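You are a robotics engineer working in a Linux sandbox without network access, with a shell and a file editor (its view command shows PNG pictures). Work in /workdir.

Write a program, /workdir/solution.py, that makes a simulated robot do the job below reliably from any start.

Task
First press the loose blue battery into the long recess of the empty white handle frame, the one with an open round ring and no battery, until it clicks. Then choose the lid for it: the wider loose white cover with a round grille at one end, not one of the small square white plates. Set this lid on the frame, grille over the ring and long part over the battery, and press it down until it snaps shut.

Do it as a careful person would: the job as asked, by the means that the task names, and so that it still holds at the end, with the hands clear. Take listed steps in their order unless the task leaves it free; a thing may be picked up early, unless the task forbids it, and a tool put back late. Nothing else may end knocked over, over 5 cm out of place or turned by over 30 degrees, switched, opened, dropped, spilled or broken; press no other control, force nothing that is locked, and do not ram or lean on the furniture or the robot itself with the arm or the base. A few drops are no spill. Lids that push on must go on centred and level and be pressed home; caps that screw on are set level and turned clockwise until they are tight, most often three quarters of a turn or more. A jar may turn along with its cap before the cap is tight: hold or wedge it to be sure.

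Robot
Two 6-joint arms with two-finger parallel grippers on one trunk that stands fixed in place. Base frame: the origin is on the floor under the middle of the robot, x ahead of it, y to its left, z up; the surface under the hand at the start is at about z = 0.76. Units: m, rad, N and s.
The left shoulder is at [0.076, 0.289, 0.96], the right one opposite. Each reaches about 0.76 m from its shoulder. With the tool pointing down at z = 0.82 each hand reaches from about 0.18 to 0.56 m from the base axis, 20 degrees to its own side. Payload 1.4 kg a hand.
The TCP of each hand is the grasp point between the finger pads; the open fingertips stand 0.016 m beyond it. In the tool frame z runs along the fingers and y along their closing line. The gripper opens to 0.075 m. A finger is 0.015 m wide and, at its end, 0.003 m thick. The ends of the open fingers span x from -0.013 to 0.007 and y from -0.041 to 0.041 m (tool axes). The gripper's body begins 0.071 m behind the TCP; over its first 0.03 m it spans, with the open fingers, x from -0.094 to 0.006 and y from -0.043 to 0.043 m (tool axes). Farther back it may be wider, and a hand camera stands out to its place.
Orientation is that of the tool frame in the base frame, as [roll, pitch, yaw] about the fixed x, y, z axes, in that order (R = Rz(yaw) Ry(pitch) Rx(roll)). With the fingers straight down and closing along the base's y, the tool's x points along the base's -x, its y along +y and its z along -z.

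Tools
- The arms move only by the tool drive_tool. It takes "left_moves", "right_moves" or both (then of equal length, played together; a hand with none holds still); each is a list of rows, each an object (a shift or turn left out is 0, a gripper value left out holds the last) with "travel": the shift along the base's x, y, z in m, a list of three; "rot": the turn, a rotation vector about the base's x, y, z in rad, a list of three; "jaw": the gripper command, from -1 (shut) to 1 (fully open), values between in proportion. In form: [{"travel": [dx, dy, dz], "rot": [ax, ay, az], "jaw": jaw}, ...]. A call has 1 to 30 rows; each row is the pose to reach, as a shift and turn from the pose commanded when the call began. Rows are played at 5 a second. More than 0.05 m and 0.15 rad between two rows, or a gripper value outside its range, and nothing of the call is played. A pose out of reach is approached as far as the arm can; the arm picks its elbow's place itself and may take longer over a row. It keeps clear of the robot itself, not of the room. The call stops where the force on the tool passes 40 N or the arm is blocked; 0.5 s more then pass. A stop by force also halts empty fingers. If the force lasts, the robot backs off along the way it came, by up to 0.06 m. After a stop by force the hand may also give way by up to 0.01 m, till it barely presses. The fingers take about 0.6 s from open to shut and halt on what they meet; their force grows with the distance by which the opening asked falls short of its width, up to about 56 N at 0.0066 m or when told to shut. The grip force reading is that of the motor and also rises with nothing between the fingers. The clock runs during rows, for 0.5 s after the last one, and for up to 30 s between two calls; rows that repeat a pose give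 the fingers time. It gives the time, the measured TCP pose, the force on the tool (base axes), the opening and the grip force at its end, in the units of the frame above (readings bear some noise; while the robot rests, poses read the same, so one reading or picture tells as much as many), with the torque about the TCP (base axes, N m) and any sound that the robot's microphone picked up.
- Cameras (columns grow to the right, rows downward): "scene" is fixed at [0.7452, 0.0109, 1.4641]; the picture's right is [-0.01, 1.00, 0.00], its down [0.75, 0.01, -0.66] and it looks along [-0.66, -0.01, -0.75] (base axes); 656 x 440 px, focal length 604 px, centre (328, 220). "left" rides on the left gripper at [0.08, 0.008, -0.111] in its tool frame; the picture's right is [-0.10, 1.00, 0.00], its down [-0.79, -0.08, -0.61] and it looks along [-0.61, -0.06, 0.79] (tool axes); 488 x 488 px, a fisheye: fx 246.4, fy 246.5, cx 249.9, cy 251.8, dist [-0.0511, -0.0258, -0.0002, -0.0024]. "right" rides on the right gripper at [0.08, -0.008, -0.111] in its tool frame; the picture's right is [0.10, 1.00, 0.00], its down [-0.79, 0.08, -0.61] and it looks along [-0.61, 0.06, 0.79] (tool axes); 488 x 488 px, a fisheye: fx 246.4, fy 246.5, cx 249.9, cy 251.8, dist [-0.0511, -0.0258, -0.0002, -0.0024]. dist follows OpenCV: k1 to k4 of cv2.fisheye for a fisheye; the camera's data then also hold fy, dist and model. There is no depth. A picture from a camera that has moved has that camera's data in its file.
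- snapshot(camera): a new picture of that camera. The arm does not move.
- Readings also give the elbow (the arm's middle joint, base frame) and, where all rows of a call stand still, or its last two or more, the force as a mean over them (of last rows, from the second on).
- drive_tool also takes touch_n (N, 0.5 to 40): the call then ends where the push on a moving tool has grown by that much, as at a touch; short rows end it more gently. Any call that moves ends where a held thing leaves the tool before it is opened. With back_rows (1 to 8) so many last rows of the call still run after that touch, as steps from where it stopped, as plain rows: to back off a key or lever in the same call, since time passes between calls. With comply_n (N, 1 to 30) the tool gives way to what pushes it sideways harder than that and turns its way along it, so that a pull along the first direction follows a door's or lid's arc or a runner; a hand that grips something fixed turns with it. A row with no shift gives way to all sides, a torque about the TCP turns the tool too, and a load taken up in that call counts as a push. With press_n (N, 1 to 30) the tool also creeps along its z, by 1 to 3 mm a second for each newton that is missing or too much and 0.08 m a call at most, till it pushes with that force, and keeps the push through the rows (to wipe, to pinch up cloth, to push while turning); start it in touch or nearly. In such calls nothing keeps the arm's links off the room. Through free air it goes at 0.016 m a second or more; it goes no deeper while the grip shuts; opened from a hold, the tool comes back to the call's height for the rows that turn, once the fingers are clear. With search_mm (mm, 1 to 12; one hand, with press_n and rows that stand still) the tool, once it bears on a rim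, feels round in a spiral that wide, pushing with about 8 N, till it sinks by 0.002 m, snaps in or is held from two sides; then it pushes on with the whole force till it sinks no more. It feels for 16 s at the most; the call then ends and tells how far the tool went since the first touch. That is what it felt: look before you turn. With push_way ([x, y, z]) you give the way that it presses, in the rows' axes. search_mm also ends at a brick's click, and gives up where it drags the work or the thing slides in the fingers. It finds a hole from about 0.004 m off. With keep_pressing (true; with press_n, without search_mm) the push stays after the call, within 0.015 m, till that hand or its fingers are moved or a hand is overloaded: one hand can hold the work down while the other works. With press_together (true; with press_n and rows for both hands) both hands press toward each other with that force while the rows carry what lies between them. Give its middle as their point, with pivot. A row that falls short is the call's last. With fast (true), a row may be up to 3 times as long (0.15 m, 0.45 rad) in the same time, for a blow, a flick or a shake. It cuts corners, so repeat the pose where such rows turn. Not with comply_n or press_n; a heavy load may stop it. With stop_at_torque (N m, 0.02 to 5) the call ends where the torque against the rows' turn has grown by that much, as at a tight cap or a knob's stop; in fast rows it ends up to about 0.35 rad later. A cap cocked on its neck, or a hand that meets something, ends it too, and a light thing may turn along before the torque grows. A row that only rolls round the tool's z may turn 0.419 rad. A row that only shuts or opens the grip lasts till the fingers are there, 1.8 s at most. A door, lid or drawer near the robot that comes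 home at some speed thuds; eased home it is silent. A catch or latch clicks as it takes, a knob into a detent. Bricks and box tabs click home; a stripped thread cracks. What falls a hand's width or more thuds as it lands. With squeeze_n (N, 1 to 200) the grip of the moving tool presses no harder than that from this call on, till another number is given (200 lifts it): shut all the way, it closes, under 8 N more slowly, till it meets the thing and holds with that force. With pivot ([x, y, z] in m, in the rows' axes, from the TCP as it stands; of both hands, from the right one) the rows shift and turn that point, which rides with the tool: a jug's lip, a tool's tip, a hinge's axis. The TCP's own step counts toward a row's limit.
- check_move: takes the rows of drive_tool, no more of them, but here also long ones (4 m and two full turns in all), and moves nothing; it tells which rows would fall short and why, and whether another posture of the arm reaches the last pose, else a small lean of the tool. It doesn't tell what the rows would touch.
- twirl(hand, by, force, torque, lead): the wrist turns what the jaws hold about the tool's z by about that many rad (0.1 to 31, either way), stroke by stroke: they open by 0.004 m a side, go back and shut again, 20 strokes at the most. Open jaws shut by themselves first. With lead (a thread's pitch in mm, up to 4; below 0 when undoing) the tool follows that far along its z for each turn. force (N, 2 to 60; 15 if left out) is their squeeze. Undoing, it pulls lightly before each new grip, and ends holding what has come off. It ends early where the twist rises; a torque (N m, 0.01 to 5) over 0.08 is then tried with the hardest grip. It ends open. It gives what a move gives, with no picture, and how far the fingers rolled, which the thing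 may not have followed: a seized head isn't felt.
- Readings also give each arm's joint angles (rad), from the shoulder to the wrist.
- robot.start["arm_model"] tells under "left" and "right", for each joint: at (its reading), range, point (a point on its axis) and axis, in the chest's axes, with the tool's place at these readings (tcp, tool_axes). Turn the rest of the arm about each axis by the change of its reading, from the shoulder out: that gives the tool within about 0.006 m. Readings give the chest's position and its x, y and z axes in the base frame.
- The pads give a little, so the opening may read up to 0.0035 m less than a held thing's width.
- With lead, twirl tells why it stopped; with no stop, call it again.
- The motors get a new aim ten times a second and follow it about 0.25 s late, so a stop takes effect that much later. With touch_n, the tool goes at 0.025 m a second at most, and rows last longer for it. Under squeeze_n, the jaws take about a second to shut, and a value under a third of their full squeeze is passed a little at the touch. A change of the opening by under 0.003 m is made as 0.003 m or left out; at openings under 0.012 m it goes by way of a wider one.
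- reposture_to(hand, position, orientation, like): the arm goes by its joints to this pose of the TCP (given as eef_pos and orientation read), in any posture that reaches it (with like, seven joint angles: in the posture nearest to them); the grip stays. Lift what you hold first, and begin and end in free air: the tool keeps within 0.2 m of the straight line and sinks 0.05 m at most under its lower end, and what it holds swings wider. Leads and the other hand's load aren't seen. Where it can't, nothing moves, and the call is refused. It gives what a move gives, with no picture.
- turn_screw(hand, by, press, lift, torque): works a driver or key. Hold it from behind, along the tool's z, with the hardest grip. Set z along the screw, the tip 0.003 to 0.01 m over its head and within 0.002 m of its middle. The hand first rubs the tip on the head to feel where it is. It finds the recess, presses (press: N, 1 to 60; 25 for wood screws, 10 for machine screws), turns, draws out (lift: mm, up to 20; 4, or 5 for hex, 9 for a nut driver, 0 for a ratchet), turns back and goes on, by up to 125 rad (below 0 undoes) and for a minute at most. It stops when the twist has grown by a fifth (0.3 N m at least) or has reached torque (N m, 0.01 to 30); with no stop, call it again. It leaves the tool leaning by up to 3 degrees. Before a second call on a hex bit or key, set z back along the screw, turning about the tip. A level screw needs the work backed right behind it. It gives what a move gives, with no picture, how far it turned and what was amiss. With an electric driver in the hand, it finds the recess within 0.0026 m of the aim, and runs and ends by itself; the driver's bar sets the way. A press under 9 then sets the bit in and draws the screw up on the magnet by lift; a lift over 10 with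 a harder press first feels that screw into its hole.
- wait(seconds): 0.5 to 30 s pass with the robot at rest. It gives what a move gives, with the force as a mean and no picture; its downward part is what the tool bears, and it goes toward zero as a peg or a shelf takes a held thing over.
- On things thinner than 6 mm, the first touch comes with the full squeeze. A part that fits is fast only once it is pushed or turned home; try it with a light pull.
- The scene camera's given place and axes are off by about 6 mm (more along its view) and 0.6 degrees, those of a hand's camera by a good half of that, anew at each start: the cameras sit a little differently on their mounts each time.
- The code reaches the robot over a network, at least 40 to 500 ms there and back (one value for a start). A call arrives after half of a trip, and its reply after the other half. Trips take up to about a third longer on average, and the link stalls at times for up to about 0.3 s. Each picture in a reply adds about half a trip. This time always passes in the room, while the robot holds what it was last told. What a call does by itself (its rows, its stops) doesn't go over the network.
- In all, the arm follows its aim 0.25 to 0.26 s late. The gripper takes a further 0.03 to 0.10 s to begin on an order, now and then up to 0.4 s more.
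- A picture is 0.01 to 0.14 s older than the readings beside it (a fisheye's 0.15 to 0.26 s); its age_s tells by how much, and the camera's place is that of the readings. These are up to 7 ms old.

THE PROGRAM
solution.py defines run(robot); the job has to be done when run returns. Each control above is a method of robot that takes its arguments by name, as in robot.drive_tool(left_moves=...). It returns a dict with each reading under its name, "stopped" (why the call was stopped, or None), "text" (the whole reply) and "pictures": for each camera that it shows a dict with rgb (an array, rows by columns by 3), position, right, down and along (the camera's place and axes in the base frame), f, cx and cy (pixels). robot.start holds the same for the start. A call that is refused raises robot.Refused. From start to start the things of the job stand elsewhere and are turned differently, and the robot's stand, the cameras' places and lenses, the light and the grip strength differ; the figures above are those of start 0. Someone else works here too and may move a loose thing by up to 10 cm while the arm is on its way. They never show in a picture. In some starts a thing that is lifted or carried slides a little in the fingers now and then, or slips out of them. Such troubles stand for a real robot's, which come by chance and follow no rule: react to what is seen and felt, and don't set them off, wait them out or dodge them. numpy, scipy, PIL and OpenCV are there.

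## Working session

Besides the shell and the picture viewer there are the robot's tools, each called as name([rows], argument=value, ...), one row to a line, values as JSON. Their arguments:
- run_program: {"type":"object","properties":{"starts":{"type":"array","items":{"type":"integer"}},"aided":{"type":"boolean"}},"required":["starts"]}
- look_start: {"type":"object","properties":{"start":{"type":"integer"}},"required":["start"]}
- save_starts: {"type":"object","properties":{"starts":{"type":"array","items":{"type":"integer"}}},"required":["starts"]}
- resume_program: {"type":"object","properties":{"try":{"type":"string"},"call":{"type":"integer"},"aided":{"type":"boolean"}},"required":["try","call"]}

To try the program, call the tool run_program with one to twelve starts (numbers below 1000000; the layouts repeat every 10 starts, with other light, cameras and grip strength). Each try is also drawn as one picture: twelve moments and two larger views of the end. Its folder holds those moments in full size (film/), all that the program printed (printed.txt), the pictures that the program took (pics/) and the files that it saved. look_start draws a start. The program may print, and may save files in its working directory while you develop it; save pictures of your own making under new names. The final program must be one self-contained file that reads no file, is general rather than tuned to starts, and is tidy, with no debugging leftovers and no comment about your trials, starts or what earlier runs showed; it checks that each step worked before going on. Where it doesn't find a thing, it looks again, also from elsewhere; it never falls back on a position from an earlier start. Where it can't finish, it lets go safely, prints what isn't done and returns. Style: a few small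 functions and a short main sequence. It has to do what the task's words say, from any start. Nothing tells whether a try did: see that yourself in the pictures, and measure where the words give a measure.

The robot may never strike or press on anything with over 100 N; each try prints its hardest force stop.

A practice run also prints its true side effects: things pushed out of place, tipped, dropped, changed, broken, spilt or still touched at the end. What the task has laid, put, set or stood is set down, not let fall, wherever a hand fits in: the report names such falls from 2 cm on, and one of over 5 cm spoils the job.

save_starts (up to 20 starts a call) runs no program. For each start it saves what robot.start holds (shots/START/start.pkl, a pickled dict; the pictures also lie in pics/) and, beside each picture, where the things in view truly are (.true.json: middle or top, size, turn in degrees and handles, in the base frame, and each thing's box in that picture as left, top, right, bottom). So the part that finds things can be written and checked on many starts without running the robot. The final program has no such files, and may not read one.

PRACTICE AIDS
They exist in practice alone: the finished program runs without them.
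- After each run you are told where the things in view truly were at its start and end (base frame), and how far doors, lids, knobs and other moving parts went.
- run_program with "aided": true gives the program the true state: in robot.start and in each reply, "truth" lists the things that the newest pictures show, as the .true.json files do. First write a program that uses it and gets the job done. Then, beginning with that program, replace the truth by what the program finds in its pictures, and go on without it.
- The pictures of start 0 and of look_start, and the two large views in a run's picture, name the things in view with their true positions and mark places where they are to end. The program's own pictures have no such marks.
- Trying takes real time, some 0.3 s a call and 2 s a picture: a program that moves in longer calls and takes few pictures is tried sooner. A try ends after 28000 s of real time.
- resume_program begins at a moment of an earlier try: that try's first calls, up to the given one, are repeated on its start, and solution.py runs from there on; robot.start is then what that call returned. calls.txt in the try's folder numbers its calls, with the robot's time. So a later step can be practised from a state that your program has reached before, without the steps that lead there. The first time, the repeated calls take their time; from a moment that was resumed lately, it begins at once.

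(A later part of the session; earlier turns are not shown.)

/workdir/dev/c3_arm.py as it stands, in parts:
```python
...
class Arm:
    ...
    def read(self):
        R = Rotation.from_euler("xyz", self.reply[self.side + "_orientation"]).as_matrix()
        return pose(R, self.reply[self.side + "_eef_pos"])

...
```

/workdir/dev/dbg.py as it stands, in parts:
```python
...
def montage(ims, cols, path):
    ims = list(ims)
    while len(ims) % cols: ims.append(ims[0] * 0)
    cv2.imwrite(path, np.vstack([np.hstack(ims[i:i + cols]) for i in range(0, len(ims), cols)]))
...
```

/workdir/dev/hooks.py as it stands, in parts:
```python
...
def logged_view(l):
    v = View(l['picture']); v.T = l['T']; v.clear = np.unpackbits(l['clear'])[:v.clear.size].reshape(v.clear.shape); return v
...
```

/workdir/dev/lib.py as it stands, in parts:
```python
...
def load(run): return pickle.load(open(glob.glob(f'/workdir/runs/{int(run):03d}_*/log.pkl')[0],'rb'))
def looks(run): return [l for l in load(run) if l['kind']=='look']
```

```bash
cd /workdir; cat dev/c2_parts.py
```

```text
def shell(half, rim, corner, back):
    """Cross-section of half a handle: open at the height rim, with rounded corners toward its back."""
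    a = np.linspace(0, np.pi / 2, 6)
    rise = corner[1] * np.sign(rim - back)
    side = np.r_[np.c_[half - corner[0] * (1 - np.sin(a)), back + rise * (1 - np.cos(a))], [[half, rim]]]
    return path([*side, *side[::-1] * [-1, 1]], [1] * 6 + [12] + [1] * 6 + [6])


class Part:
    def __init__(self, name, shape, rest, blue=False):
        self.name, self.shape, self.rest, self.blue = name, shape, rest, blue

    def lying(self, x, y, yaw):
        return shift(x, y, TABLE) @ spin(z=yaw) @ self.rest

    def cover(self, view):
        """+1 where the picture has this part's colour, -1 where it has the mat's, else 0."""
        mat = view.green > 0.1 * view.light + 3
        blue = view.blue > 0.35 * view.light + 8
        own = blue if self.blue else ~mat & (view.light > 0.8 * np.median(view.light[mat]))
        return (own.astype(np.float32) - (mat & ~own)) * view.clear


FRAME = Part("frame", Shape(
    revolve(path([(22.8, 9.5), (27.4, 9.5), (26.8, 17.5), (22.8, 17.5)], [1, 2, 1, 2])),
    extrude(shell(17.5, 13.6, (8.2, 11.5), 0), -130, -23, 40)), np.eye(4))
LID = Part("lid", Shape(
    revolve(path([(0.1, 0), (29.7, 0), (30.3, 34.3), (29.1, 35.3), (0.1, 35.3)], [1, 12, 1, 1, 1])),
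    extrude(shell(17.8, 0, (10, 10), 14), -127, -22, 40),
    extrude(path([(-10.8, 10), (10.8, 10), (10.8, 14), (-10.8, 14)], [8, 1, 8, 1]), -131, -125, 2)),
    shift(z=13 * MM) @ spin(y=-6 * DEG))
BATTERY = Part("battery", Shape(
    extrude(revolve(np.array([[9.0, 0]]), 32)[:-1, 0, :2], -32.5, 32.5, 26), bare_ends=True), shift(z=9 * MM), blue=True)


# ---------------------------------------------------------------- fitting shapes to pictures

def find_edges(view, part, uv, n, reach):
    """How far along each normal the part's colour ends, and where such an edge was found."""
    t = np.arange(-reach - 3, reach + 3.01, 0.5)
    xy = uv[:, None] + t[None, :, None] * n[:, None]
    level, light, clear = (sample(a, xy) for a in (-view.blue if part.blue else view.green, view.light, view.clear))
    k = np.arange(6, len(t) - 6)
    inner, outer = (np.mean([level[:, k + side * j] for j in (3, 4, 5)], 0) for side in (-1, 1))
    if part.blue:
        good = (outer - inner > 20) & (outer > 0.45 * inner)
    else:
        good = (outer - inner > 9) & (inner < 0.45 * outer) & (light[:, k - 4] > 40)
    good &= (clear[:, k - 3] > 0) & (clear[:, k + 5] > 0)
    score = good * sum(level[:, k + j] - level[:, k - j] for j in (1, 2, 3, 4)) * (1 - 0.3 * abs(t[k]) / reach)
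    i, best = np.arange(len(uv)), score.argmax(1)
    low, high = inner[i, best], outer[i, best]
    beyond = (level[i[:, None], k[best, None] + np.arange(-3, 4)].sum(1) - 7 * low) / np.maximum(high - low, 1)
    return t[k[best]] + (3.5 - beyond) / 2, score[i, best] > 0


def slopes(view, points, n, centre):
    """How far outline points move along their normals as the part shifts and turns about centre."""
    at = view.project(points)
    G = np.stack([((view.project(points + 1e-5 * d) - at) * n).sum(1) / 1e-5 for d in np.eye(3)], 1)
    return np.c_[G, np.cross(points - centre, G)], at


def fit(view, part, guess, doubt=(20 * MM, 3 * DEG), reaches=(12, 8, 5, 3, 2, 2)):
    """The part's pose near guess that suits the picture best, and the share of its outline that agrees."""
    middle = shift(*part.shape.middle)
    T = start = inv(view.T) @ guess @ middle
    prior = np.repeat(1 / np.square(doubt), 3)
    for reach in reaches:
        P, uv, n, weight = part.shape.outline(view, T @ inv(middle))
        in_view = weight[sample(view.clear, uv + 2 * n) > 0].sum()
        offset, found = find_edges(view, part, uv, n, reach)
        if found.sum() < 12:
            return guess, 0.0
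        P, goal, n, weight = P[found] - middle[:3, 3], (uv + offset[:, None] * n)[found], n[found], weight[found]
        for _ in range(4):
            J, at = slopes(view, apply(T, P), n, T[:3, 3])
            miss = ((goal - at) * n).sum(1)
            w = weight / (1 + (miss / (0.2 * reach)) ** 2) / (0.35 * reach) ** 2
            step = np.linalg.solve(J.T @ (J * w[:, None]) + np.diag(prior), J.T @ (w * miss) + prior * gap(T, start))
            T = pose(turn(step[3:]) @ T[:3, :3], T[:3, 3] + step[:3])
    fit.last = dict(e=part.shape.rim[found], goal=goal, nn=n, w=weight, r=miss, seen=in_view)  # DEV
    return view.T @ T @ inv(middle), weight[abs(miss) < 1].sum() / max(in_view, 15)


def candidates(view, part, cell=2 * MM, count=3):
    """Likely resting poses, by matching the part's footprint to the picture laid flat on the table."""
    x, y = np.meshgrid(*(np.arange(a - 0.09, b + 0.09, cell) for a, b in WORK_AREA))
    middle = apply(part.rest, part.shape.middle)
    uv = view.project(apply(inv(view.T), np.stack([x, y, 0 * x + TABLE + middle[2]], -1)))
    flat = cv2.remap(part.cover(view), uv.astype(np.float32), None, cv2.INTER_LINEAR)
    yaws, scores = np.arange(0, 180 if part.blue else 360, 8) * DEG, []
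    for yaw in yaws:
        corners = apply(spin(z=yaw), apply(part.rest, part.shape.quads) - middle)
        foot = paint(corners[..., :2] / cell + 50, (101, 101)).astype(np.float32)
        around = cv2.dilate(foot, np.ones((9, 9))) - foot
        scores.append(cv2.filter2D(flat, -1, foot / foot.sum() - around / around.sum(), borderType=0))
    scores = np.array(scores)
    for _ in range(count):
        k, i, j = np.unravel_index(scores.argmax(), scores.shape)
        if scores[k, i, j] < 0.7:
            return
        yield part.lying(x[i, j], y[i, j], yaws[k]) @ shift(*-middle[:2])
        scores[np.cos(yaws - yaws[k]) > 0, max(i - 25, 0):i + 25, max(j - 25, 0):j + 25] = 0


def detect(view, part):
    """The part's pose, looked for in the whole picture; None if it isn't there."""
    best, best_share = None, 0.62
    for guess in candidates(view, part):
        T, share = fit(view, part, guess, (20 * MM, 4 * DEG), (12, 10, 8, 5, 3, 2))
        body = part.shape.mask(view, inv(view.T) @ T)
        filled = (part.cover(view) * body).sum() / max(body.sum(), 1)
        detect.log.append((round(share, 2), round(filled, 2)))  # DEV
        if share > best_share and filled > 0.4 and abs(T[2, 3] - guess[2, 3]) < 45 * MM:
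            best, best_share = T, share
    return best


detect.log = []  # DEV
```

```bash
cd /workdir; cat dev/c3_arm.py; cat dev/c4_steps.py
```

```text
# ---------------------------------------------------------------- the arms

class Trouble(Exception):
    """A step didn't work."""


class Arm:
    """One arm and its camera. Poses are true ones: the readings, corrected by what the camera has seen."""

    JOINTS = [0, 1, 3, 4, 5, 6]
    PLAY = np.array([0.25, 0.8, 0.45, 0.35, 0.45, 0.4]) * DEG   # how far friction holds each joint back
    TIP = np.array([6, 2, 16]) * MM                             # a fingertip's point, from its inner face

    def __init__(self, robot, side):
        self.robot, self.side, self.reply = robot, side, robot.start
        model, chest = robot.start["arm_model"][side], robot.start["chest position"]
        self.zero, axes, points, self.limits = (np.array(model[k])[self.JOINTS] for k in ("at", "axis", "point", "range"))
        self.axes, self.points = unit(axes), points + chest
        self.tool = pose(Rotation.from_matrix(np.transpose(model["tool_axes"])).as_matrix(), np.add(model["tcp"], chest))
        self.aim = self.read()
        self.tilt, self.offset = np.eye(3), np.zeros(3)
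        self.mount = inv(self.read()) @ View(robot.start["pictures"][side]).T

    def read(self):
        R = Rotation.from_euler("xyz", self.reply[self.side + "_orientation"]).as_matrix()
        return pose(R, self.reply[self.side + "_eef_pos"])

    def opening(self):
        return self.reply[self.side + "_grip_width"]

    def azimuth(self, T):
        d = T[:3, 3] - self.points[0]
        return turn((0, 0, np.arctan2(d[1], d[0])))

    def pose(self):
        T = self.read()
        A = self.azimuth(T)
        return pose(A @ self.tilt @ A.T @ T[:3, :3], T[:3, 3] + A @ self.offset)

    def as_read(self, T):
        A = self.azimuth(T)
        for _ in range(2):
            A = self.azimuth(shift(*-A @ self.offset) @ T)
        return pose(A @ self.tilt.T @ A.T @ T[:3, :3], T[:3, 3] - A @ self.offset)

    def correct(self, true):
        """From now on take the present readings to mean this pose."""
        T = self.read()
        A = self.azimuth(T)
        self.tilt, self.offset = A.T @ true[:3, :3] @ T[:3, :3].T @ A, A.T @ (true[:3, 3] - T[:3, 3])

    def forward(self, q):
        """The tool's pose at these joint angles, and its Jacobian."""
        T, lines = np.eye(4), []
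        for axis, point, angle in zip(self.axes, self.points, q - self.zero):
            lines.append((T[:3, :3] @ axis, apply(T, point)))
            R = turn(axis * angle)
            T = T @ pose(R, point - R @ point)
        T = T @ self.tool
        return T, np.array([np.r_[np.cross(a, T[:3, 3] - p), a] for a, p in lines]).T

    def solve(self, T, spare=1.5 * DEG):
        """Joint angles for a pose in the readings' terms; None if it is out of reach."""
        q = np.array([0, 0.6, 1.2, 1.2, np.pi / 2, 0])
        q[0] = self.zero[0] + self.axes[0, 2] * heading(self.azimuth(T) @ self.azimuth(self.tool).T)
        q[5] = gap(self.forward(q)[0], T)[3:] @ self.forward(q)[1][3:, 5]
        for _ in range(40):
            now, J = self.forward(q)
            miss = gap(now, T)
            if norm(miss) < 1e-5:
                return q
            step = np.linalg.solve(J.T @ J + 1e-5 * np.eye(6), J.T @ miss)
            q = np.clip(q + step / max(1, 3 * norm(step)), self.limits[:, 0] + spare, self.limits[:, 1] - spare)
        return None

    def reaches(self, *poses):
        return all(self.solve(self.as_read(T), 5 * DEG) is not None for T in poses)

    def drive(self, aims, jaw=None, **options):
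        """Play these aims as rows. True if the call wasn't stopped."""
        rows = [{"travel": g[:3].tolist(), "rot": g[3:].tolist(), **({} if jaw is None else {"jaw": jaw})}
                for g in (gap(self.aim, T) for T in aims)]
        self.reply = self.robot.drive_tool(**{self.side + "_moves": rows}, **options)
        off = gap(aims[-1], self.read())
        free = not self.reply["stopped"] and "press_n" not in options
        self.aim = aims[-1] if free else self.read()
        note('drive', self, rows=len(rows), jaw=jaw, options=options, off=off)  # DEV
        return not self.reply["stopped"]

    def follow(self, stations, pace=30 * MM, rest=0):
        """Go through these joint positions, the tool on straight lines between them."""
        q, aims = self.solve(self.aim, -3 * DEG), []
        if q is None:
            q = np.array(self.reply[self.side + "_joint angles"])[self.JOINTS]
        for goal in stations:
            a, b = self.forward(q)[0][:3, 3], self.forward(goal)[0][:3, 3]
            n = int(max(norm(b - a) / pace, abs(goal - q).max() / 0.1, norm(self.forward(q)[1][3:] @ (goal - q)) / 0.12)) + 1
            aims += [pose(self.forward(q + (goal - q) * s)[0][:3, :3], a + (b - a) * s) for s in np.arange(1, n + 1) / n]
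            q = goal
        aims += aims[-1:] * rest
        for i in range(0, len(aims), 22):
            if not self.drive(aims[i:i + 22]):
                raise Trouble(f"the {self.side} arm was stopped: {self.reply['stopped']}")

    def joints_for(self, T):
        q = self.solve(self.as_read(T))
        if q is None:
            raise Trouble(f"the {self.side} hand doesn't reach {T[:3, 3].round(3)}")
        return q

    def go(self, *poses, pace=30 * MM):
        self.follow([self.joints_for(T) for T in poses], pace, rest=1)

    def settle(self, T):
        """Come down to a pose with every joint arriving from a known side, so that friction and play cancel."""
        q = self.joints_for(T)
        descent = np.linalg.solve(self.forward(q)[1], [0, 0, -1, 0, 0, 0])
        way = np.where((descent < 0) & np.array([0, 1, 1, 1, 0, 0], bool), -1, 1)
        above = q - descent * 12 * MM
        back = q - way * np.maximum(abs(descent) * 18 * MM, self.PLAY + 0.8 * DEG)
        ahead = way * self.PLAY
        start = self.solve(shift(z=12 * MM) @ self.aim, -3 * DEG)
        self.follow([*([] if start is None else [start]), back, above + ahead, q + ahead], 10 * MM, rest=3)
        reached = self.solve(self.read(), -3 * DEG)
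        self.aim = self.forward(reached + ahead)[0]

    def slide(self, travel, pace=10 * MM, rest=1, **options):
        """Move straight by a vector, without turning. True if the call wasn't stopped."""
        n = int(norm(travel) / pace) + 1
        return self.drive([shift(*np.multiply(travel, min(i / n, 1))) @ self.aim for i in range(1, n + 1 + rest)], **options)

    def grip(self, width, **options):
        self.drive([self.aim] * 4, jaw=float(np.clip(width / 0.0375 - 1, -1, 1)), **options)

    def look(self):
        picture = self.robot.snapshot(camera=self.side)["pictures"][self.side]
        view = View(picture)
        view.T = self.pose() @ self.mount
        w = self.opening() / 2 / MM
        for side in (-1, 1):
            corners = np.array([(x, side * (w + y), z) for x, y, z in FINGER]) * MM
            hull = cv2.convexHull(view.project(apply(inv(self.mount), corners)).astype(np.float32))
            view.clear[paint([hull[:, 0]] * np.ones(1), view.clear.shape) > 0] = 0
        note('look', self, picture=picture, view=view)  # DEV
        return view

    def calibrate(self):
        """Find where the camera sits on its mount, from the tips of the open fingers in its picture."""
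        view, half = self.look(), self.opening() / 2 + self.TIP[1]
        tips = np.array([(self.TIP[0], side * half, self.TIP[2]) for side in (-1, 1)])
        seen = []
        for u, v in np.round(view.project(apply(inv(self.mount), tips))).astype(int):
            patch = cv2.resize(cv2.GaussianBlur(view.rgb[v - 22:v + 26, u - 22:u + 22, 1], (0, 0), 0.6), None, fx=4, fy=4)
            dark = (patch < (np.percentile(patch, 4) + np.median(patch)) / 2).astype(np.uint8)
            dark = cv2.morphologyEx(dark, cv2.MORPH_OPEN, cv2.getStructuringElement(cv2.MORPH_ELLIPSE, (11, 11)))
            _, labels, stats, _ = cv2.connectedComponentsWithStats(dark)
            y, x = np.nonzero(labels == 1 + stats[1:, 4].argmax())
            seen.append((u - 22 + (x[y < y.min() + 12].mean() - 1.5) / 4, v - 22 + (y.min() - 1.5) / 4))
        rays = view.rays(np.array(seen)) @ self.mount[:3, :3].T
        ranges = np.linalg.lstsq(np.c_[-rays[0], rays[1]], tips[1] - tips[0], rcond=None)[0]
        places = tips - rays * ranges[:, None]
        if norm(places[0] - places[1]) > 1.2 * MM or norm(places[0] - self.mount[:3, 3]) > 16 * MM:
            return False
        self.mount = pose(self.mount[:3, :3], places.mean(0))
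        return True


FINGER = [(7.5, -1, 17), (7.5, 4, 17), (-10, -1, 17), (8, 30, -60), (-50, -1, -60), (8, -1, -60)]


# ---------------------------------------------------------------- seeing with the hand

CELL_SEAT = shift(-86.5 * MM, 0, 11.5 * MM)    # the battery's place in the frame
LID_SEAT = shift(z=13.6 * MM)                  # the lid's place on the frame


def anchor(arm, view, seen, known):
    """Correct the arm's readings so that a thing just seen lies where it is known to lie."""
    view.T = known @ inv(seen) @ view.T
    arm.correct(view.T @ inv(arm.mount))


def level(part, T):
    middle = apply(T, part.shape.middle)
    flat = part.lying(0, 0, heading(T))
    return shift(*(middle - apply(flat, part.shape.middle))[:2]) @ flat


def sight(arm, part, near=None, doubt=(20 * MM, 3 * DEG)):
    """Where a part lies on the table, from a new picture; None if it isn't seen."""
    view, share = arm.look(), 0
    if near is not None:
        T, share = fit(view, part, near, doubt)
    if share < 0.7:
        T = detect(view, part)
        if T is None:
            return None
    note('fit', view=view, part=part, T=T, share=share)  # DEV
    flat = level(part, T)
    print('   sight', part.name, '%.2f' % share, fmt(gap(flat, T)), '' if near is None else 'moved' + fmt(gap(near, flat)))  # DEV
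    anchor(arm, view, T, flat)
    return flat
```

```bash
cd /workdir; cat dev/dbg.py dev/hooks.py dev/e4.py dev/lib.py dev/show.py
```

```text
import pickle, json
def draw(view, items, box=None, k=3, centre=None):
    im = cv2.resize(view.rgb[..., ::-1].astype(np.uint8), None, fx=k, fy=k, interpolation=cv2.INTER_CUBIC)
    cl = cv2.resize(view.clear, None, fx=k, fy=k, interpolation=cv2.INTER_NEAREST)
    im[(cl - cv2.erode(cl, np.ones((3, 3)))) > 0] = (255, 255, 0)
    allp = []
    for (part, T), col in zip(items, [(0, 0, 255), (0, 255, 255), (255, 0, 255)]):
        e, uv, n, _ = part.shape.outline(view, inv(view.T) @ T); allp.append(uv)
        for p in uv: cv2.circle(im, tuple(np.round(((p + 0.5) * k - 0.5) * 16).astype(int)), 16, col, -1, cv2.LINE_AA, 4)
    if box:
        if centre is None: allp = np.concatenate(allp); centre = (allp.max(0) + allp.min(0)) / 2
        im = cv2.getRectSubPix(im, box, (float(centre[0] * k), float(centre[1] * k)))
    return im
def montage(ims, cols, path):
    ims = list(ims)
    while len(ims) % cols: ims.append(ims[0] * 0)
    cv2.imwrite(path, np.vstack([np.hstack(ims[i:i + cols]) for i in range(0, len(ims), cols)]))
NAMES = {'frame': 'handle frame', 'lid': 'rear shell', 'battery': 'battery cell'}
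def true_pose(things, part):
    t = [t for t in things if t['name'] == NAMES[part.name]]
    if not t: return None
    t = t[0]; T = part.lying(t['centre'][0], t['centre'][1], (t['yaw'] + 90) * DEG)
    return T @ shift({'frame': 0.0515, 'lid': 0.051, 'battery': 0}[part.name])
def fmt(g): return '[%6.1f %6.1f %6.1f mm | %5.1f %5.1f %5.1f deg]' % (*(g[:3] * 1000), *(g[3:] / DEG))


LOG = []
def note(kind, arm=None, **k):
    if kind == 'drive':
        r = arm.reply; s = arm.side
        extra = [l for l in r['text'].split('\n') if l.split(':')[0].replace('left_', '').replace('right_', '') not in ('clock', 'eef_pos', 'orientation', 'contact_force', 'wrist_torque', 'grip_width', 'finger_force', 'joint angles', 'elbow', 'chest position', 'chest axes', 'mean force') and 'joints allow' not in l]
        print('  t%6.1f %s n%d p%s off%s F%s w%.4f %s %s' % (r['clock'], s[0], k['rows'], (arm.pose()[:3, 3] * 1000).round(1), fmt(k['off']), r[s + '_contact_force'], r[s + '_grip_width'], k['options'] or '', extra or ''))
        LOG.append(dict(kind=kind, side=s, reply={a: b for a, b in r.items() if a != 'pictures'}, aim=arm.aim, **k))
    elif kind == 'look':
        LOG.append(dict(kind=kind, side=arm.side, picture=k['picture'], T=k['view'].T.copy(), clear=np.packbits(k['view'].clear), read=arm.read(), mount=arm.mount.copy(), opening=arm.opening(), fits=[]))
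    elif kind == 'fit':
        [l for l in LOG if l['kind'] == 'look'][-1]['fits'].append((k['part'].name, inv(k['view'].T) @ k['T'], k['share']))
def save_log(): pickle.dump(LOG, open('log.pkl', 'wb'))
def logged_view(l):
    v = View(l['picture']); v.T = l['T']; v.clear = np.unpackbits(l['clear'])[:v.clear.size].reshape(v.clear.shape); return v
PARTS = {p.name: p for p in (FRAME, LID, BATTERY)}
def show_truth(robot, arm):
    th = arm.reply.get('truth')
    if th: print('   TRUTH', [(t['name'][:4], t['centre'], t['yaw'], t['tilt']) for t in th if t['name'] in NAMES.values()])


def park(arm):
    s = 1 if arm.side == 'left' else -1
    arm.go(shift(0.27, s * 0.36, 0.95) @ DOWN)

def run(robot):
    try: main(robot)
    finally: save_log()

def main(robot):
    L, R = Arm(robot, 'left'), Arm(robot, 'right')
    print(L.calibrate(), L.mount[:3, 3])
    sv = View(robot.start['pictures']['scene'])
    F, B = detect(sv, FRAME), detect(sv, BATTERY)
    F, B = level(FRAME, F), level(BATTERY, B)
    park(R)
    F = sight(L, FRAME, F)
    if B[0, 0] < 0: B = B @ spin(z=np.pi)
    hold = shift(z=13 * MM) @ DOWN
    L.go(B @ shift(0.02, 0, 0.06) @ hold); B = sight(L, BATTERY, B)
    L.settle(B @ shift(0, 0, 0.022) @ hold); B = sight(L, BATTERY, B)
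    L.grip(0.04)
    L.settle(B @ shift(0, 0, 0.012) @ hold); B = sight(L, BATTERY, B, (3 * MM, 0.5 * DEG))
    L.settle(B @ hold); L.look()
    L.grip(0.0); L.look()
    G = inv(L.pose()) @ B
    L.slide([0, 0, 0.04])
    def inhand(G):
        v = L.look(); T, sh = fit(v, BATTERY, L.pose() @ G, (3 * MM, 2 * DEG), (8, 5, 3, 2, 2)); note('fit', view=v, part=BATTERY, T=T, share=sh)
        G = inv(L.pose()) @ T; print('   inhand %.2f' % sh, fmt(gap(DOWN, G))); return G, v
    G, v = inhand(G); show_truth(robot, L)
    seat = CELL_SEAT @ spin(z=np.pi)
    L.go(shift(z=0.03) @ F @ seat @ inv(G)); G, v = inhand(G); F = sight(L, FRAME, F)
    for h in (0.02, 0.015, 0.015, 0.015):
        L.settle(shift(z=h) @ F @ seat @ inv(G)); G, v = inhand(G)
        v.clear[cv2.dilate(BATTERY.shape.mask(v, inv(L.mount) @ G), np.ones((5, 5))) > 0] = 0
        T, sh = fit(v, FRAME, F, (2 * MM, 0.5 * DEG), (5, 3, 2, 2)); note('fit', view=v, part=FRAME, T=T, share=sh)
        print('   frame %.2f' % sh, fmt(gap(F, T))); anchor(L, v, T, F)
        print('   rel', fmt(gap(np.eye(4), inv(F @ seat) @ L.pose() @ G))); show_truth(robot, L)
    for i in range(9):
        L.slide([0, 0, -0.004], pace=2 * MM, rest=3); G, v = inhand(G)
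        v.clear[cv2.dilate(BATTERY.shape.mask(v, inv(L.mount) @ G), np.ones((5, 5))) > 0] = 0
        T, sh = fit(v, FRAME, F, (2 * MM, 0.5 * DEG), (5, 3, 2, 2)); note('fit', view=v, part=FRAME, T=T, share=sh)
        print('   rel %.2f' % sh, fmt(gap(np.eye(4), inv(T @ seat) @ L.pose() @ G))); show_truth(robot, L)
for f in ('c1_geom','c2_parts','dbg','hooks','c3_arm','c4_steps'): exec(open(f'/workdir/dev/{f}.py').read())
import glob,sys
def load(run): return pickle.load(open(glob.glob(f'/workdir/runs/{int(run):03d}_*/log.pkl')[0],'rb'))
def looks(run): return [l for l in load(run) if l['kind']=='look']
exec(open('/workdir/dev/lib.py').read())
Ls=looks(sys.argv[1]); idx=[int(a) for a in sys.argv[2].split(',')]; k=float(sys.argv[3]) if len(sys.argv)>3 else 2
box=[int(a) for a in sys.argv[4].split(',')] if len(sys.argv)>4 else [84,20,404,320]
ims=[]
for i in idx:
    l=Ls[i]; v=logged_view(l); im=draw(v,[(PARTS[n],v.T@T) for n,T,s in l['fits'][-3:]],k=k)[int(box[1]*k):int(box[3]*k),int(box[0]*k):int(box[2]*k)].copy()
    cv2.putText(im,str(i%len(Ls))+' '+' '.join('%s %.2f'%(n[0],s) for n,T,s in l['fits']),(5,20),0,0.6,(255,255,255)); ims.append(im)
montage(ims,min(len(ims),max(1,1950//ims[0].shape[1])),'/workdir/pics/m0.png'); print(len(Ls))
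```

```bash
cd /workdir; cat runs/007_start4/printed.txt | cut -c1-260; ls runs/007_start4 runs/007_start4/pics | head -60
```

```text
True [ 0.08139766  0.00922415 -0.1116126 ]
  t   3.2 r n9 p[ 270.2 -360.5  949.7] off[   0.2   -0.5   -0.3 mm |  -0.2   0.3  -0.4 deg] F[0.9, 0.6, 0.3] w0.0751  
   sight frame 0.95 [  -0.0    0.2    3.0 mm |   1.6   0.1  -0.0 deg] moved[  10.9    0.4    0.0 mm |   0.0   0.0   1.2 deg]
  t   5.6 l n8 p[347.4 164.1 844.7] off[   1.1   -2.7    2.7 mm |  -0.3  -0.5   0.2 deg] F[-0.1, -0.4, 2.4] w0.0751  
   sight battery 1.00 [   0.0    0.0  -12.1 mm |  -0.2   1.2   0.0 deg] moved[  12.3    5.2    0.0 mm |   0.0   0.0   1.7 deg]
  t   9.1 l n14 p[337.8 172.  803.2] off[   2.9   -1.3    4.9 mm |  -0.3  -0.3  -0.1 deg] F[0.4, 2.1, 1.5] w0.0751  ['left_mean force: [0.89, 0.23, 1.66]', 'right_mean force: [1.32, 0.02, 0.93]']
   sight battery 0.97 [   0.0    0.0    1.5 mm |   0.3   2.9  -0.0 deg] moved[  -2.3   -1.1    0.0 mm |   0.0   0.0  -0.6 deg]
  t  10.9 l n4 p[335.5 172.5 801.1] off[   3.1   -0.9    5.1 mm |  -0.7  -0.5  -0.1 deg] F[-1.2, 0.5, 0.7] w0.0400  ['left_mean force: [-1.2, 1.11, 1.56]', 'right_mean force: [1.04, -0.18, 0.73]']
  t  13.5 l n10 p[335.9 171.2 793. ] off[   3.5   -1.0    4.7 mm |  -1.0  -0.7  -0.2 deg] F[0.9, 0.4, 1.7] w0.0400  ['left_mean force: [-0.39, 0.72, 2.34]', 'right_mean force: [1.12, -0.12, 0.76]']
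   sight battery 0.98 [   0.0    0.0    0.3 mm |   0.0   0.1  -0.0 deg] moved[  -2.0    0.5    0.0 mm |   0.0   0.0  -0.1 deg]
  t  16.2 l n10 p[333.2 172.4 782.5] off[   3.0   -0.4    6.1 mm |  -0.8  -0.8   0.3 deg] F[0.1, 0.1, 1.8] w0.0400  ['left_mean force: [0.32, 0.71, 1.62]', 'right_mean force: [0.68, 0.18, 0.84]']
  t  17.9 l n4 p[333.  172.5 781.7] off[   3.9   -1.2    4.8 mm |  -0.7  -0.5  -0.1 deg] F[0.0, 1.1, 1.4] w0.0170  ['left_mean force: [-0.38, 1.03, 1.42]', 'right_mean force: [1.07, -0.42, 0.9]']
  t  19.9 l n6 p[328.7 173.8 812.4] off[  -0.4    0.1   -4.5 mm |  -0.2   0.7  -0.2 deg] F[0.3, 0.0, -2.6] w0.0170  
   inhand 0.90 [  -0.7   -0.3   12.5 mm |   0.0   1.1   0.5 deg]
   TRUTH [('hand', [0.255, 0.049, 0.771], 83.0, 0), ('batt', [0.331, 0.172, 0.799], 90.0, 2), ('rear', [0.387, -0.2, 0.779], 90.0, 6)]
  t  21.8 l n6 p[296.3  42.3 816.2] off[   1.0   -0.7    2.2 mm |  -0.7  -0.2  -0.7 deg] F[-4.7, 3.2, -0.8] w0.0170  
   inhand 0.92 [  -0.8   -0.2   12.1 mm |   0.0   1.1   0.3 deg]
   sight frame 0.88 [   0.4   -0.3   -3.0 mm |  -2.2  -2.4  -0.0 deg] moved[  -8.8    1.1    0.0 mm |   0.0   0.0   0.0 deg]
  t  24.9 l n11 p[287.7  43.3 802. ] off[   4.2   -3.0    4.7 mm |  -0.7  -0.4  -0.6 deg] F[0.4, -0.3, 1.2] w0.0170  ['left_mean force: [0.82, -0.16, 1.39]', 'right_mean force: [0.53, 0.02, 0.64]']
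   inhand 0.94 [  -0.5   -0.2   12.0 mm |  -0.0   1.2   0.4 deg]
   frame 0.90 [   0.4   -0.6    0.8 mm |  -0.1  -0.1  -0.2 deg]
   rel [   0.6    0.2   17.6 mm |   0.4   0.2  -0.3 deg]
   TRUTH [('hand', [0.255, 0.049, 0.771], 83.0, 0), ('batt', [0.286, 0.045, 0.788], 83.0, 4), ('rear', [0.387, -0.2, 0.779], 90.0, 6)]
  t  27.9 l n11 p[285.8  45.5 799.1] off[   2.0   -0.9    6.9 mm |  -1.1  -0.2   0.1 deg] F[0.2, 0.5, 2.5] w0.0170  ['left_mean force: [-0.18, 0.87, 1.98]', 'right_mean force: [0.45, -0.49, 0.75]']
   inhand 0.94 [  -0.5   -0.2   11.9 mm |  -0.0   1.4   0.4 deg]
   frame 0.88 [  -0.2   -0.4    0.1 mm |  -0.1  -0.1  -0.0 deg]
   rel [  -0.9    1.7   15.4 mm |  -0.1   0.3   0.3 deg]
   TRUTH [('hand', [0.255, 0.049, 0.771], 83.0, 0), ('batt', [0.285, 0.047, 0.786], 84.0, 4), ('rear', [0.387, -0.2, 0.779], 90.0, 6)]
  t  30.9 l n11 p[287.4  42.4 799. ] off[   3.6   -4.0    6.9 mm |  -1.1  -0.2  -0.1 deg] F[0.7, -1.2, 3.1] w0.0170  ['left_mean force: [0.76, 0.24, 3.57]', 'right_mean force: [0.76, -0.05, 0.73]']
   inhand 0.92 [  -0.5   -0.2   12.0 mm |  -0.0   1.6   0.4 deg]
   frame 0.86 [  -0.2   -0.4   -0.3 mm |  -0.1  -0.1  -0.0 deg]
   rel [   1.0   -1.2   15.7 mm |  -0.1   0.3   0.0 deg]
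   TRUTH [('hand', [0.255, 0.049, 0.771], 83.0, 0), ('batt', [0.287, 0.044, 0.786], 84.0, 5), ('rear', [0.387, -0.2, 0.779], 90.0, 6)]
  t  33.8 l n11 p[287.2  45.  799.7] off[   3.5   -1.4    7.6 mm |  -0.9  -0.6  -0.3 deg] F[1.3, 0.1, 2.4] w0.0170  ['left_mean force: [1.27, -0.1, 3.47]', 'right_mean force: [0.87, -0.11, 0.84]']
   inhand 0.92 [  -0.4   -0.2   11.8 mm |  -0.0   1.6   0.5 deg]
   frame 0.89 [   0.2    0.2    0.3 mm |  -0.1   0.0   0.0 deg]
   rel [   0.1    0.7   16.1 mm |   0.1  -0.3  -0.2 deg]
   TRUTH [('hand', [0.255, 0.049, 0.771], 83.0, 0), ('batt', [0.286, 0.046, 0.786], 83.0, 5), ('rear', [0.387, -0.2, 0.779], 90.0, 6)]
  t  35.8 l n6 p[286.9  44.6 799.1] off[   3.0   -2.5   10.0 mm |  -1.0  -0.3  -0.1 deg] F[0.2, 0.2, 5.0] w0.0170  ['left_mean force: [0.46, 0.53, 4.26]', 'right_mean force: [0.66, 0.44, 0.23]']
   inhand 0.94 [  -0.4   -0.2   11.8 mm |  -0.1   1.6   0.4 deg]
   rel 0.89 [   0.0    0.7   16.0 mm |   0.2  -0.3  -0.2 deg]
   TRUTH [('hand', [0.255, 0.049, 0.771], 83.0, 0), ('batt', [0.286, 0.046, 0.786], 83.0, 5), ('rear', [0.387, -0.2, 0.779], 90.0, 6)]
  t  37.7 l n6 p[286.8  44.3 798.6] off[   2.9   -2.8   13.5 mm |  -0.9  -0.2  -0.1 deg] F[-0.3, 1.5, 5.2] w0.0170  ['left_mean force: [-0.79, 1.88, 5.79]', 'right_mean force: [0.69, -0.38, 0.43]']
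   inhand 0.94 [  -0.4   -0.2   11.8 mm |  -0.1   1.7   0.5 deg]
   rel 0.89 [   0.1    0.7   15.7 mm |   0.2  -0.1  -0.2 deg]
   TRUTH [('hand', [0.255, 0.049, 0.77], 83.0, 0), ('batt', [0.286, 0.046, 0.786], 83.0, 5), ('rear', [0.387, -0.2, 0.779], 90.0, 6)]
  t  39.7 l n6 p[286.7  44.2 797.1] off[   2.8   -2.9   16.0 mm |  -0.9  -0.2  -0.1 deg] F[-1.9, 3.1, 7.7] w0.0170  ['left_mean force: [-1.41, 2.69, 7.51]', 'right_mean force: [0.62, 0.05, 0.52]']
   inhand 0.89 [  -1.0   -0.2   12.1 mm |  -0.1   2.6   0.4 deg]
   rel 0.88 [   1.0    0.6   14.5 mm |   0.2   0.9  -0.2 deg]
   TRUTH [('hand', [0.254, 0.049, 0.77], 83.0, 0), ('batt', [0.286, 0.045, 0.786], 83.0, 3), ('rear', [0.387, -0.2, 0.779], 90.0, 6)]
  t  41.6 l n6 p[287.   44.  794.1] off[   3.1   -3.1   17.0 mm |  -0.9  -0.1  -0.1 deg] F[1.4, 0.5, 8.4] w0.0170  ['left_mean force: [0.38, 0.29, 8.04]', 'right_mean force: [0.65, 0.03, 0.34]']
   inhand 0.83 [  -2.1   -0.4   12.8 mm |  -0.2   5.5   0.6 deg]
   rel 0.89 [   2.9    0.4   10.7 mm |   0.3   3.8  -0.5 deg]
   TRUTH [('hand', [0.254, 0.049, 0.77], 83.0, 0), ('batt', [0.286, 0.045, 0.783], 83.0, 1), ('rear', [0.387, -0.2, 0.779], 90.0, 6)]
  t  43.6 l n6 p[287.3  43.5 789.6] off[   3.4   -3.6   16.5 mm |  -0.9  -0.2  -0.1 deg] F[0.6, 0.2, 8.5] w0.0170  ['left_mean force: [1.31, 0.49, 8.2]', 'right_mean force: [0.65, 0.09, 0.33]']
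   inhand 1.03 [   2.9   -0.3    9.1 mm |  -0.2   6.1   0.3 deg]
   rel 0.90 [  -1.5    0.4    9.9 mm |   0.3   4.3  -0.2 deg]
   TRUTH [('hand', [0.254, 0.048, 0.771], 84.0, 0), ('batt', [0.286, 0.045, 0.78], 83.0, 7), ('rear', [0.387, -0.2, 0.779], 90.0, 6)]
  t  45.5 l n6 p[287.2  43.3 789.2] off[   3.2   -3.8   20.1 mm |  -1.0  -0.2  -0.1 deg] F[1.1, 1.1, 9.7] w0.0170  ['left_mean force: [0.35, 1.04, 10.28]', 'right_mean force: [0.49, 0.18, 0.5]']
   inhand 1.02 [   3.6   -0.1    7.8 mm |  -0.3   7.2   0.3 deg]
   rel 0.90 [  -2.3    0.6   11.0 mm |   0.3   5.5  -0.2 deg]
   TRUTH [('hand', [0.254, 0.048, 0.771], 84.0, 0), ('batt', [0.286, 0.045, 0.78], 83.0, 8), ('rear', [0.387, -0.2, 0.779], 90.0, 6)]
  t  47.5 l n6 p[286.9  43.2 789.1] off[   2.9   -3.9   24.0 mm |  -1.0  -0.1  -0.1 deg] F[0.8, 1.0, 12.6] w0.0170  ['left_mean force: [0.42, 1.24, 12.1]', 'right_mean force: [0.45, -0.16, 0.4]']
   inhand 1.02 [   3.8   -0.0    7.2 mm |  -0.3   7.7   0.2 deg]
   rel 0.88 [  -2.5    0.7   11.5 mm |   0.3   6.1  -0.1 deg]
   TRUTH [('hand', [0.254, 0.048, 0.771], 84.0, 0), ('batt', [0.286, 0.045, 0.78], 83.0, 8), ('rear', [0.387, -0.2, 0.779], 90.0, 6)]
  t  49.5 l n6 p[286.7  43.  788.8] off[   2.7   -4.1   27.7 mm |  -1.1  -0.1  -0.1 deg] F[-0.6, 2.2, 13.9] w0.0170  ['left_mean force: [0.26, 1.61, 14.51]', 'right_mean force: [0.44, 0.0, 0.14]']
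   inhand 1.00 [   4.0   -0.0    7.0 mm |  -0.3   8.0   0.2 deg]
   rel 0.89 [  -2.6    0.7   11.7 mm |   0.2   6.4  -0.1 deg]
   TRUTH [('hand', [0.253, 0.048, 0.77], 84.0, 0), ('batt', [0.286, 0.045, 0.78], 83.0, 8), ('rear', [0.387, -0.2, 0.779], 90.0, 6)]
  t  51.5 l n6 p[286.7  43.1 788.4] off[   2.7   -4.0   31.3 mm |  -1.2   0.0  -0.1 deg] F[-0.6, 2.2, 16.6] w0.0170  ['left_mean force: [-1.24, 2.25, 16.57]', 'right_mean force: [0.32, 0.11, 0.39]']
   inhand 1.02 [   4.0   -0.0    7.0 mm |  -0.3   8.1   0.2 deg]
   rel 0.89 [  -2.5    0.7   11.5 mm |   0.1   6.7  -0.2 deg]
   TRUTH [('hand', [0.253, 0.048, 0.77], 84.0, 0), ('batt', [0.286, 0.044, 0.78], 83.0, 8), ('rear', [0.387, -0.2, 0.779], 90.0, 6)]
runs/007_start4:
calls.txt
film
film.png
log.pkl
pics
printed.txt
solution.py

runs/007_start4/pics:
000_left.json
000_left.png
000_right.json
000_right.png
000_scene.json
000_scene.png
001_left.json
001_left.png
003_left.json
003_left.png
006_left.json
006_left.png
008_left.json
008_left.png
012_left.json
012_left.png
015_left.json
015_left.png
017_left.json
017_left.png
019_left.json
019_left.png
022_left.json
022_left.png
023_left.json
023_left.png
025_left.json
025_left.png
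028_left.json
028_left.png
030_left.json
030_left.png
033_left.json
033_left.png
035_left.json
035_left.png
037_left.json
037_left.png
040_left.json
040_left.png
042_left.json
042_left.png
044_left.json
044_left.png
047_left.json
047_left.png
049_left.json
049_left.png
051_left.json
051_left.png
```

```bash
cd /workdir; python3 - <<'E'
exec(open('/workdir/dev/lib.py').read())
Ls=looks(7); print(len(Ls))
ims=[]
for i in (2,3,4,6,7,9,12,17):
    v=logged_view(Ls[i]); im=cv2.resize(v.rgb[20:330,110:390,::-1].astype(np.uint8),None,fx=1.7,fy=1.7,interpolation=cv2.INTER_CUBIC); cv2.putText(im,str(i),(5,20),0,0.7,(255,255,255)); ims.append(im)
montage(ims,4,'pics/m0.png')
E
```

```text
23
```

View /workdir/pics/m0.png

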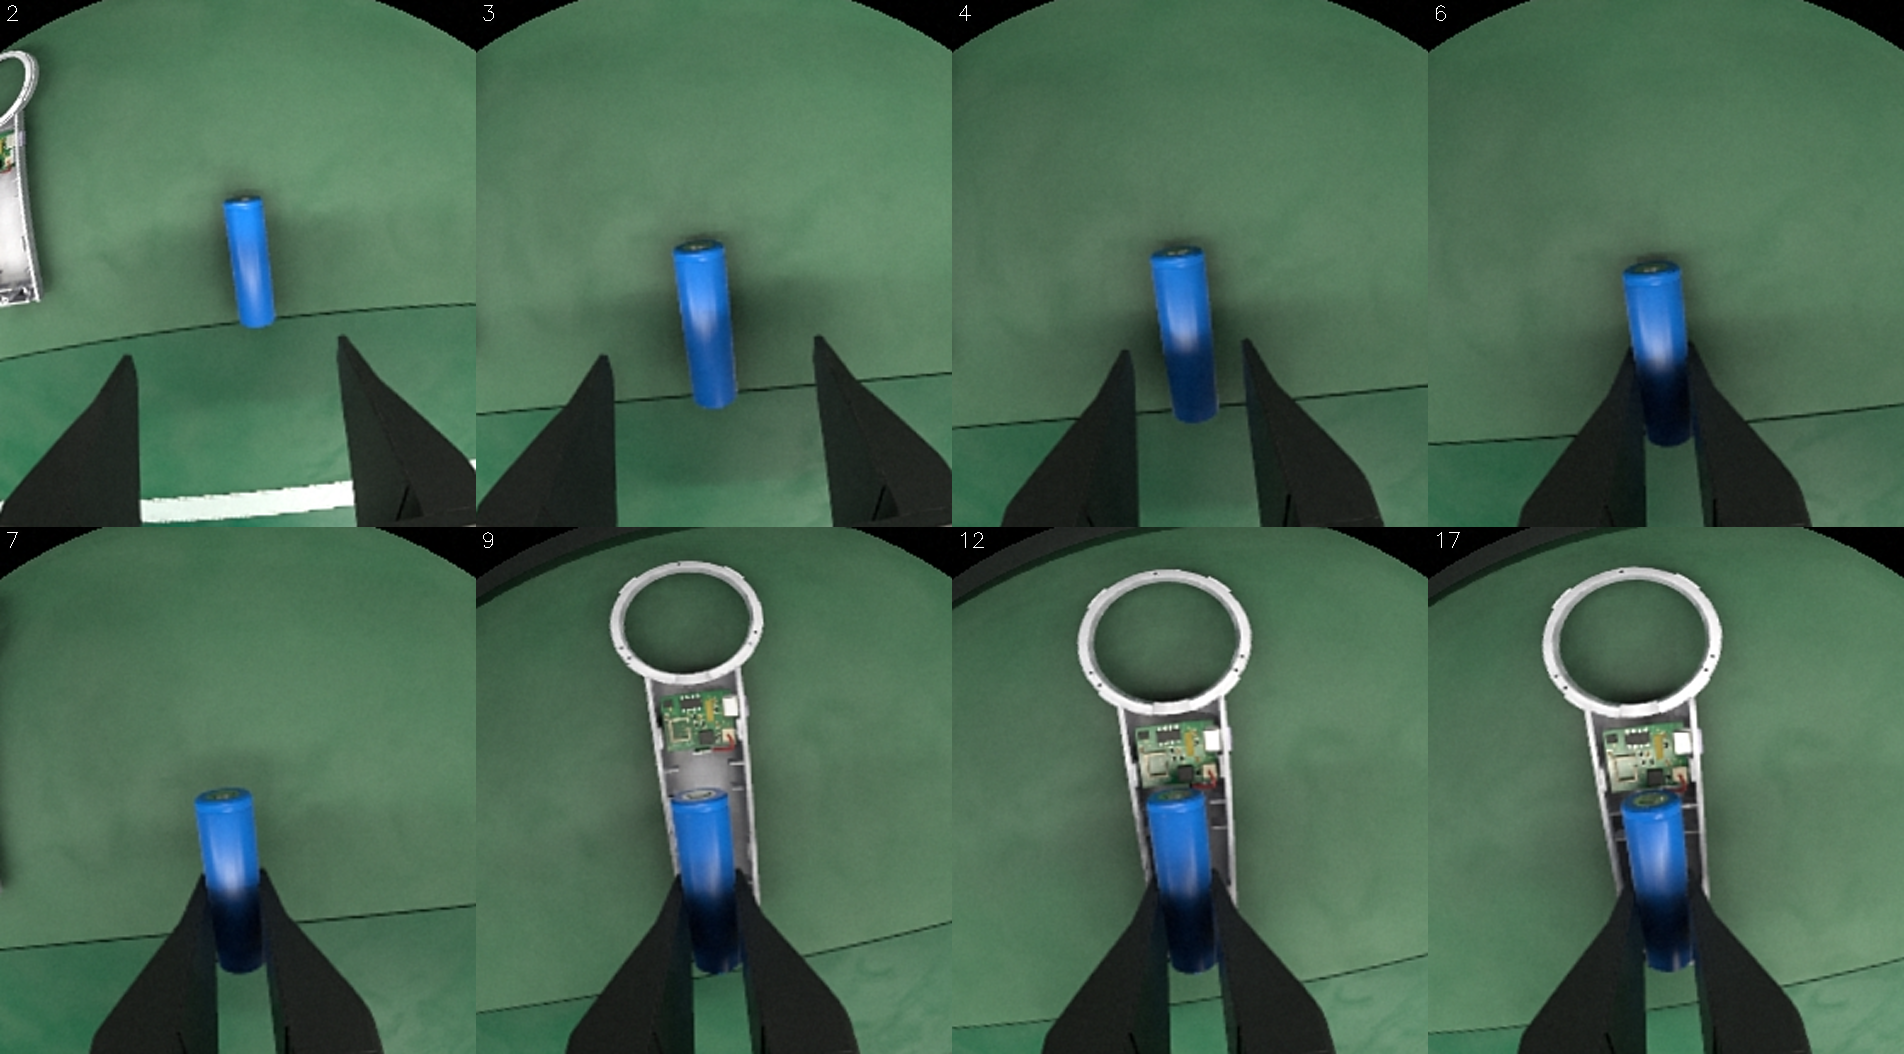

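```bash
cd /workdir; python3 - <<'E'
exec(open('/workdir/dev/lib.py').read())
Ls=looks(7)
ims=[]
for i,c in ((7,(242,182)),(9,(242,182)),(12,(242,182)),(22,(242,180)),(7,(251,270)),(9,(251,270)),(12,(251,270)),(22,(251,270))):
    v=logged_view(Ls[i]); a=v.rgb[c[1]-20:c[1]+20,c[0]-24:c[0]+24,::-1]
    if c[1]>200: a=np.clip(a*2,0,255)
    im=cv2.resize(a.astype(np.uint8),None,fx=10,fy=10,interpolation=cv2.INTER_CUBIC); cv2.putText(im,str(i),(5,20),0,0.7,(255,255,255)); ims.append(im)
montage(ims,4,'pics/m0.png')
v=logged_view(Ls[7]); 
for y in range(166,192): print(y, v.rgb[y,240:244].mean(0).round())
for y in range(250,288,2): print(y, v.rgb[y,249:254].mean(0).round())
import json,glob
for s in range(10):
    for f in glob.glob(f'shots/{s}/pics/*scene.true.json'):
        t=json.load(open(f)); t=t if isinstance(t,list) else t.get('things',t)
        print(s,[(a['name'],a['yaw']) for a in t if 'batt' in a['name']])
E
```

```text
166 [ 77. 105.  82.]
167 [ 76. 104.  81.]
168 [ 78. 104.  82.]
169 [ 76. 104.  80.]
170 [ 76. 104.  80.]
171 [ 78. 106.  84.]
172 [ 74. 103.  89.]
173 [59. 88. 82.]
174 [44. 76. 71.]
175 [53. 84. 72.]
176 [56. 83. 64.]
177 [72. 93. 75.]
178 [81. 99. 88.]
179 [68. 94. 99.]
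180 [ 34.  76. 108.]
181 [ 25.  86. 146.]
182 [ 38. 110. 190.]
183 [ 60. 136. 224.]
184 [ 52. 131. 221.]
185 [ 48. 130. 221.]
186 [ 52. 135. 225.]
187 [ 57. 140. 230.]
188 [ 28. 116. 207.]
189 [ 30. 119. 211.]
190 [ 34. 123. 216.]
191 [ 37. 124. 217.]
250 [ 3. 16. 36.]
252 [ 1. 14. 32.]
254 [ 2. 14. 31.]
256 [ 1. 12. 28.]
258 [ 1. 10. 27.]
260 [ 2. 11. 27.]
262 [ 1. 11. 26.]
264 [ 3. 12. 27.]
266 [ 3. 13. 27.]
268 [ 4. 13. 28.]
270 [ 1. 11. 26.]
272 [ 1. 11. 26.]
274 [ 2. 12. 29.]
276 [ 5. 15. 31.]
278 [ 6. 17. 33.]
280 [ 2. 15. 29.]
282 [21. 44. 43.]
284 [59. 94. 74.]
286 [56. 94. 70.]
0 [('battery cell', 90.0)]
1 [('battery cell', 90.0)]
2 [('battery cell', 90.0)]
3 [('battery cell', 90.0)]
4 [('battery cell', 90.0)]
5 [('battery cell', 90.0)]
6 [('battery cell', 90.0)]
7 [('battery cell', 90.0)]
8 [('battery cell', 90.0)]
9 [('battery cell', 90.0)]
```

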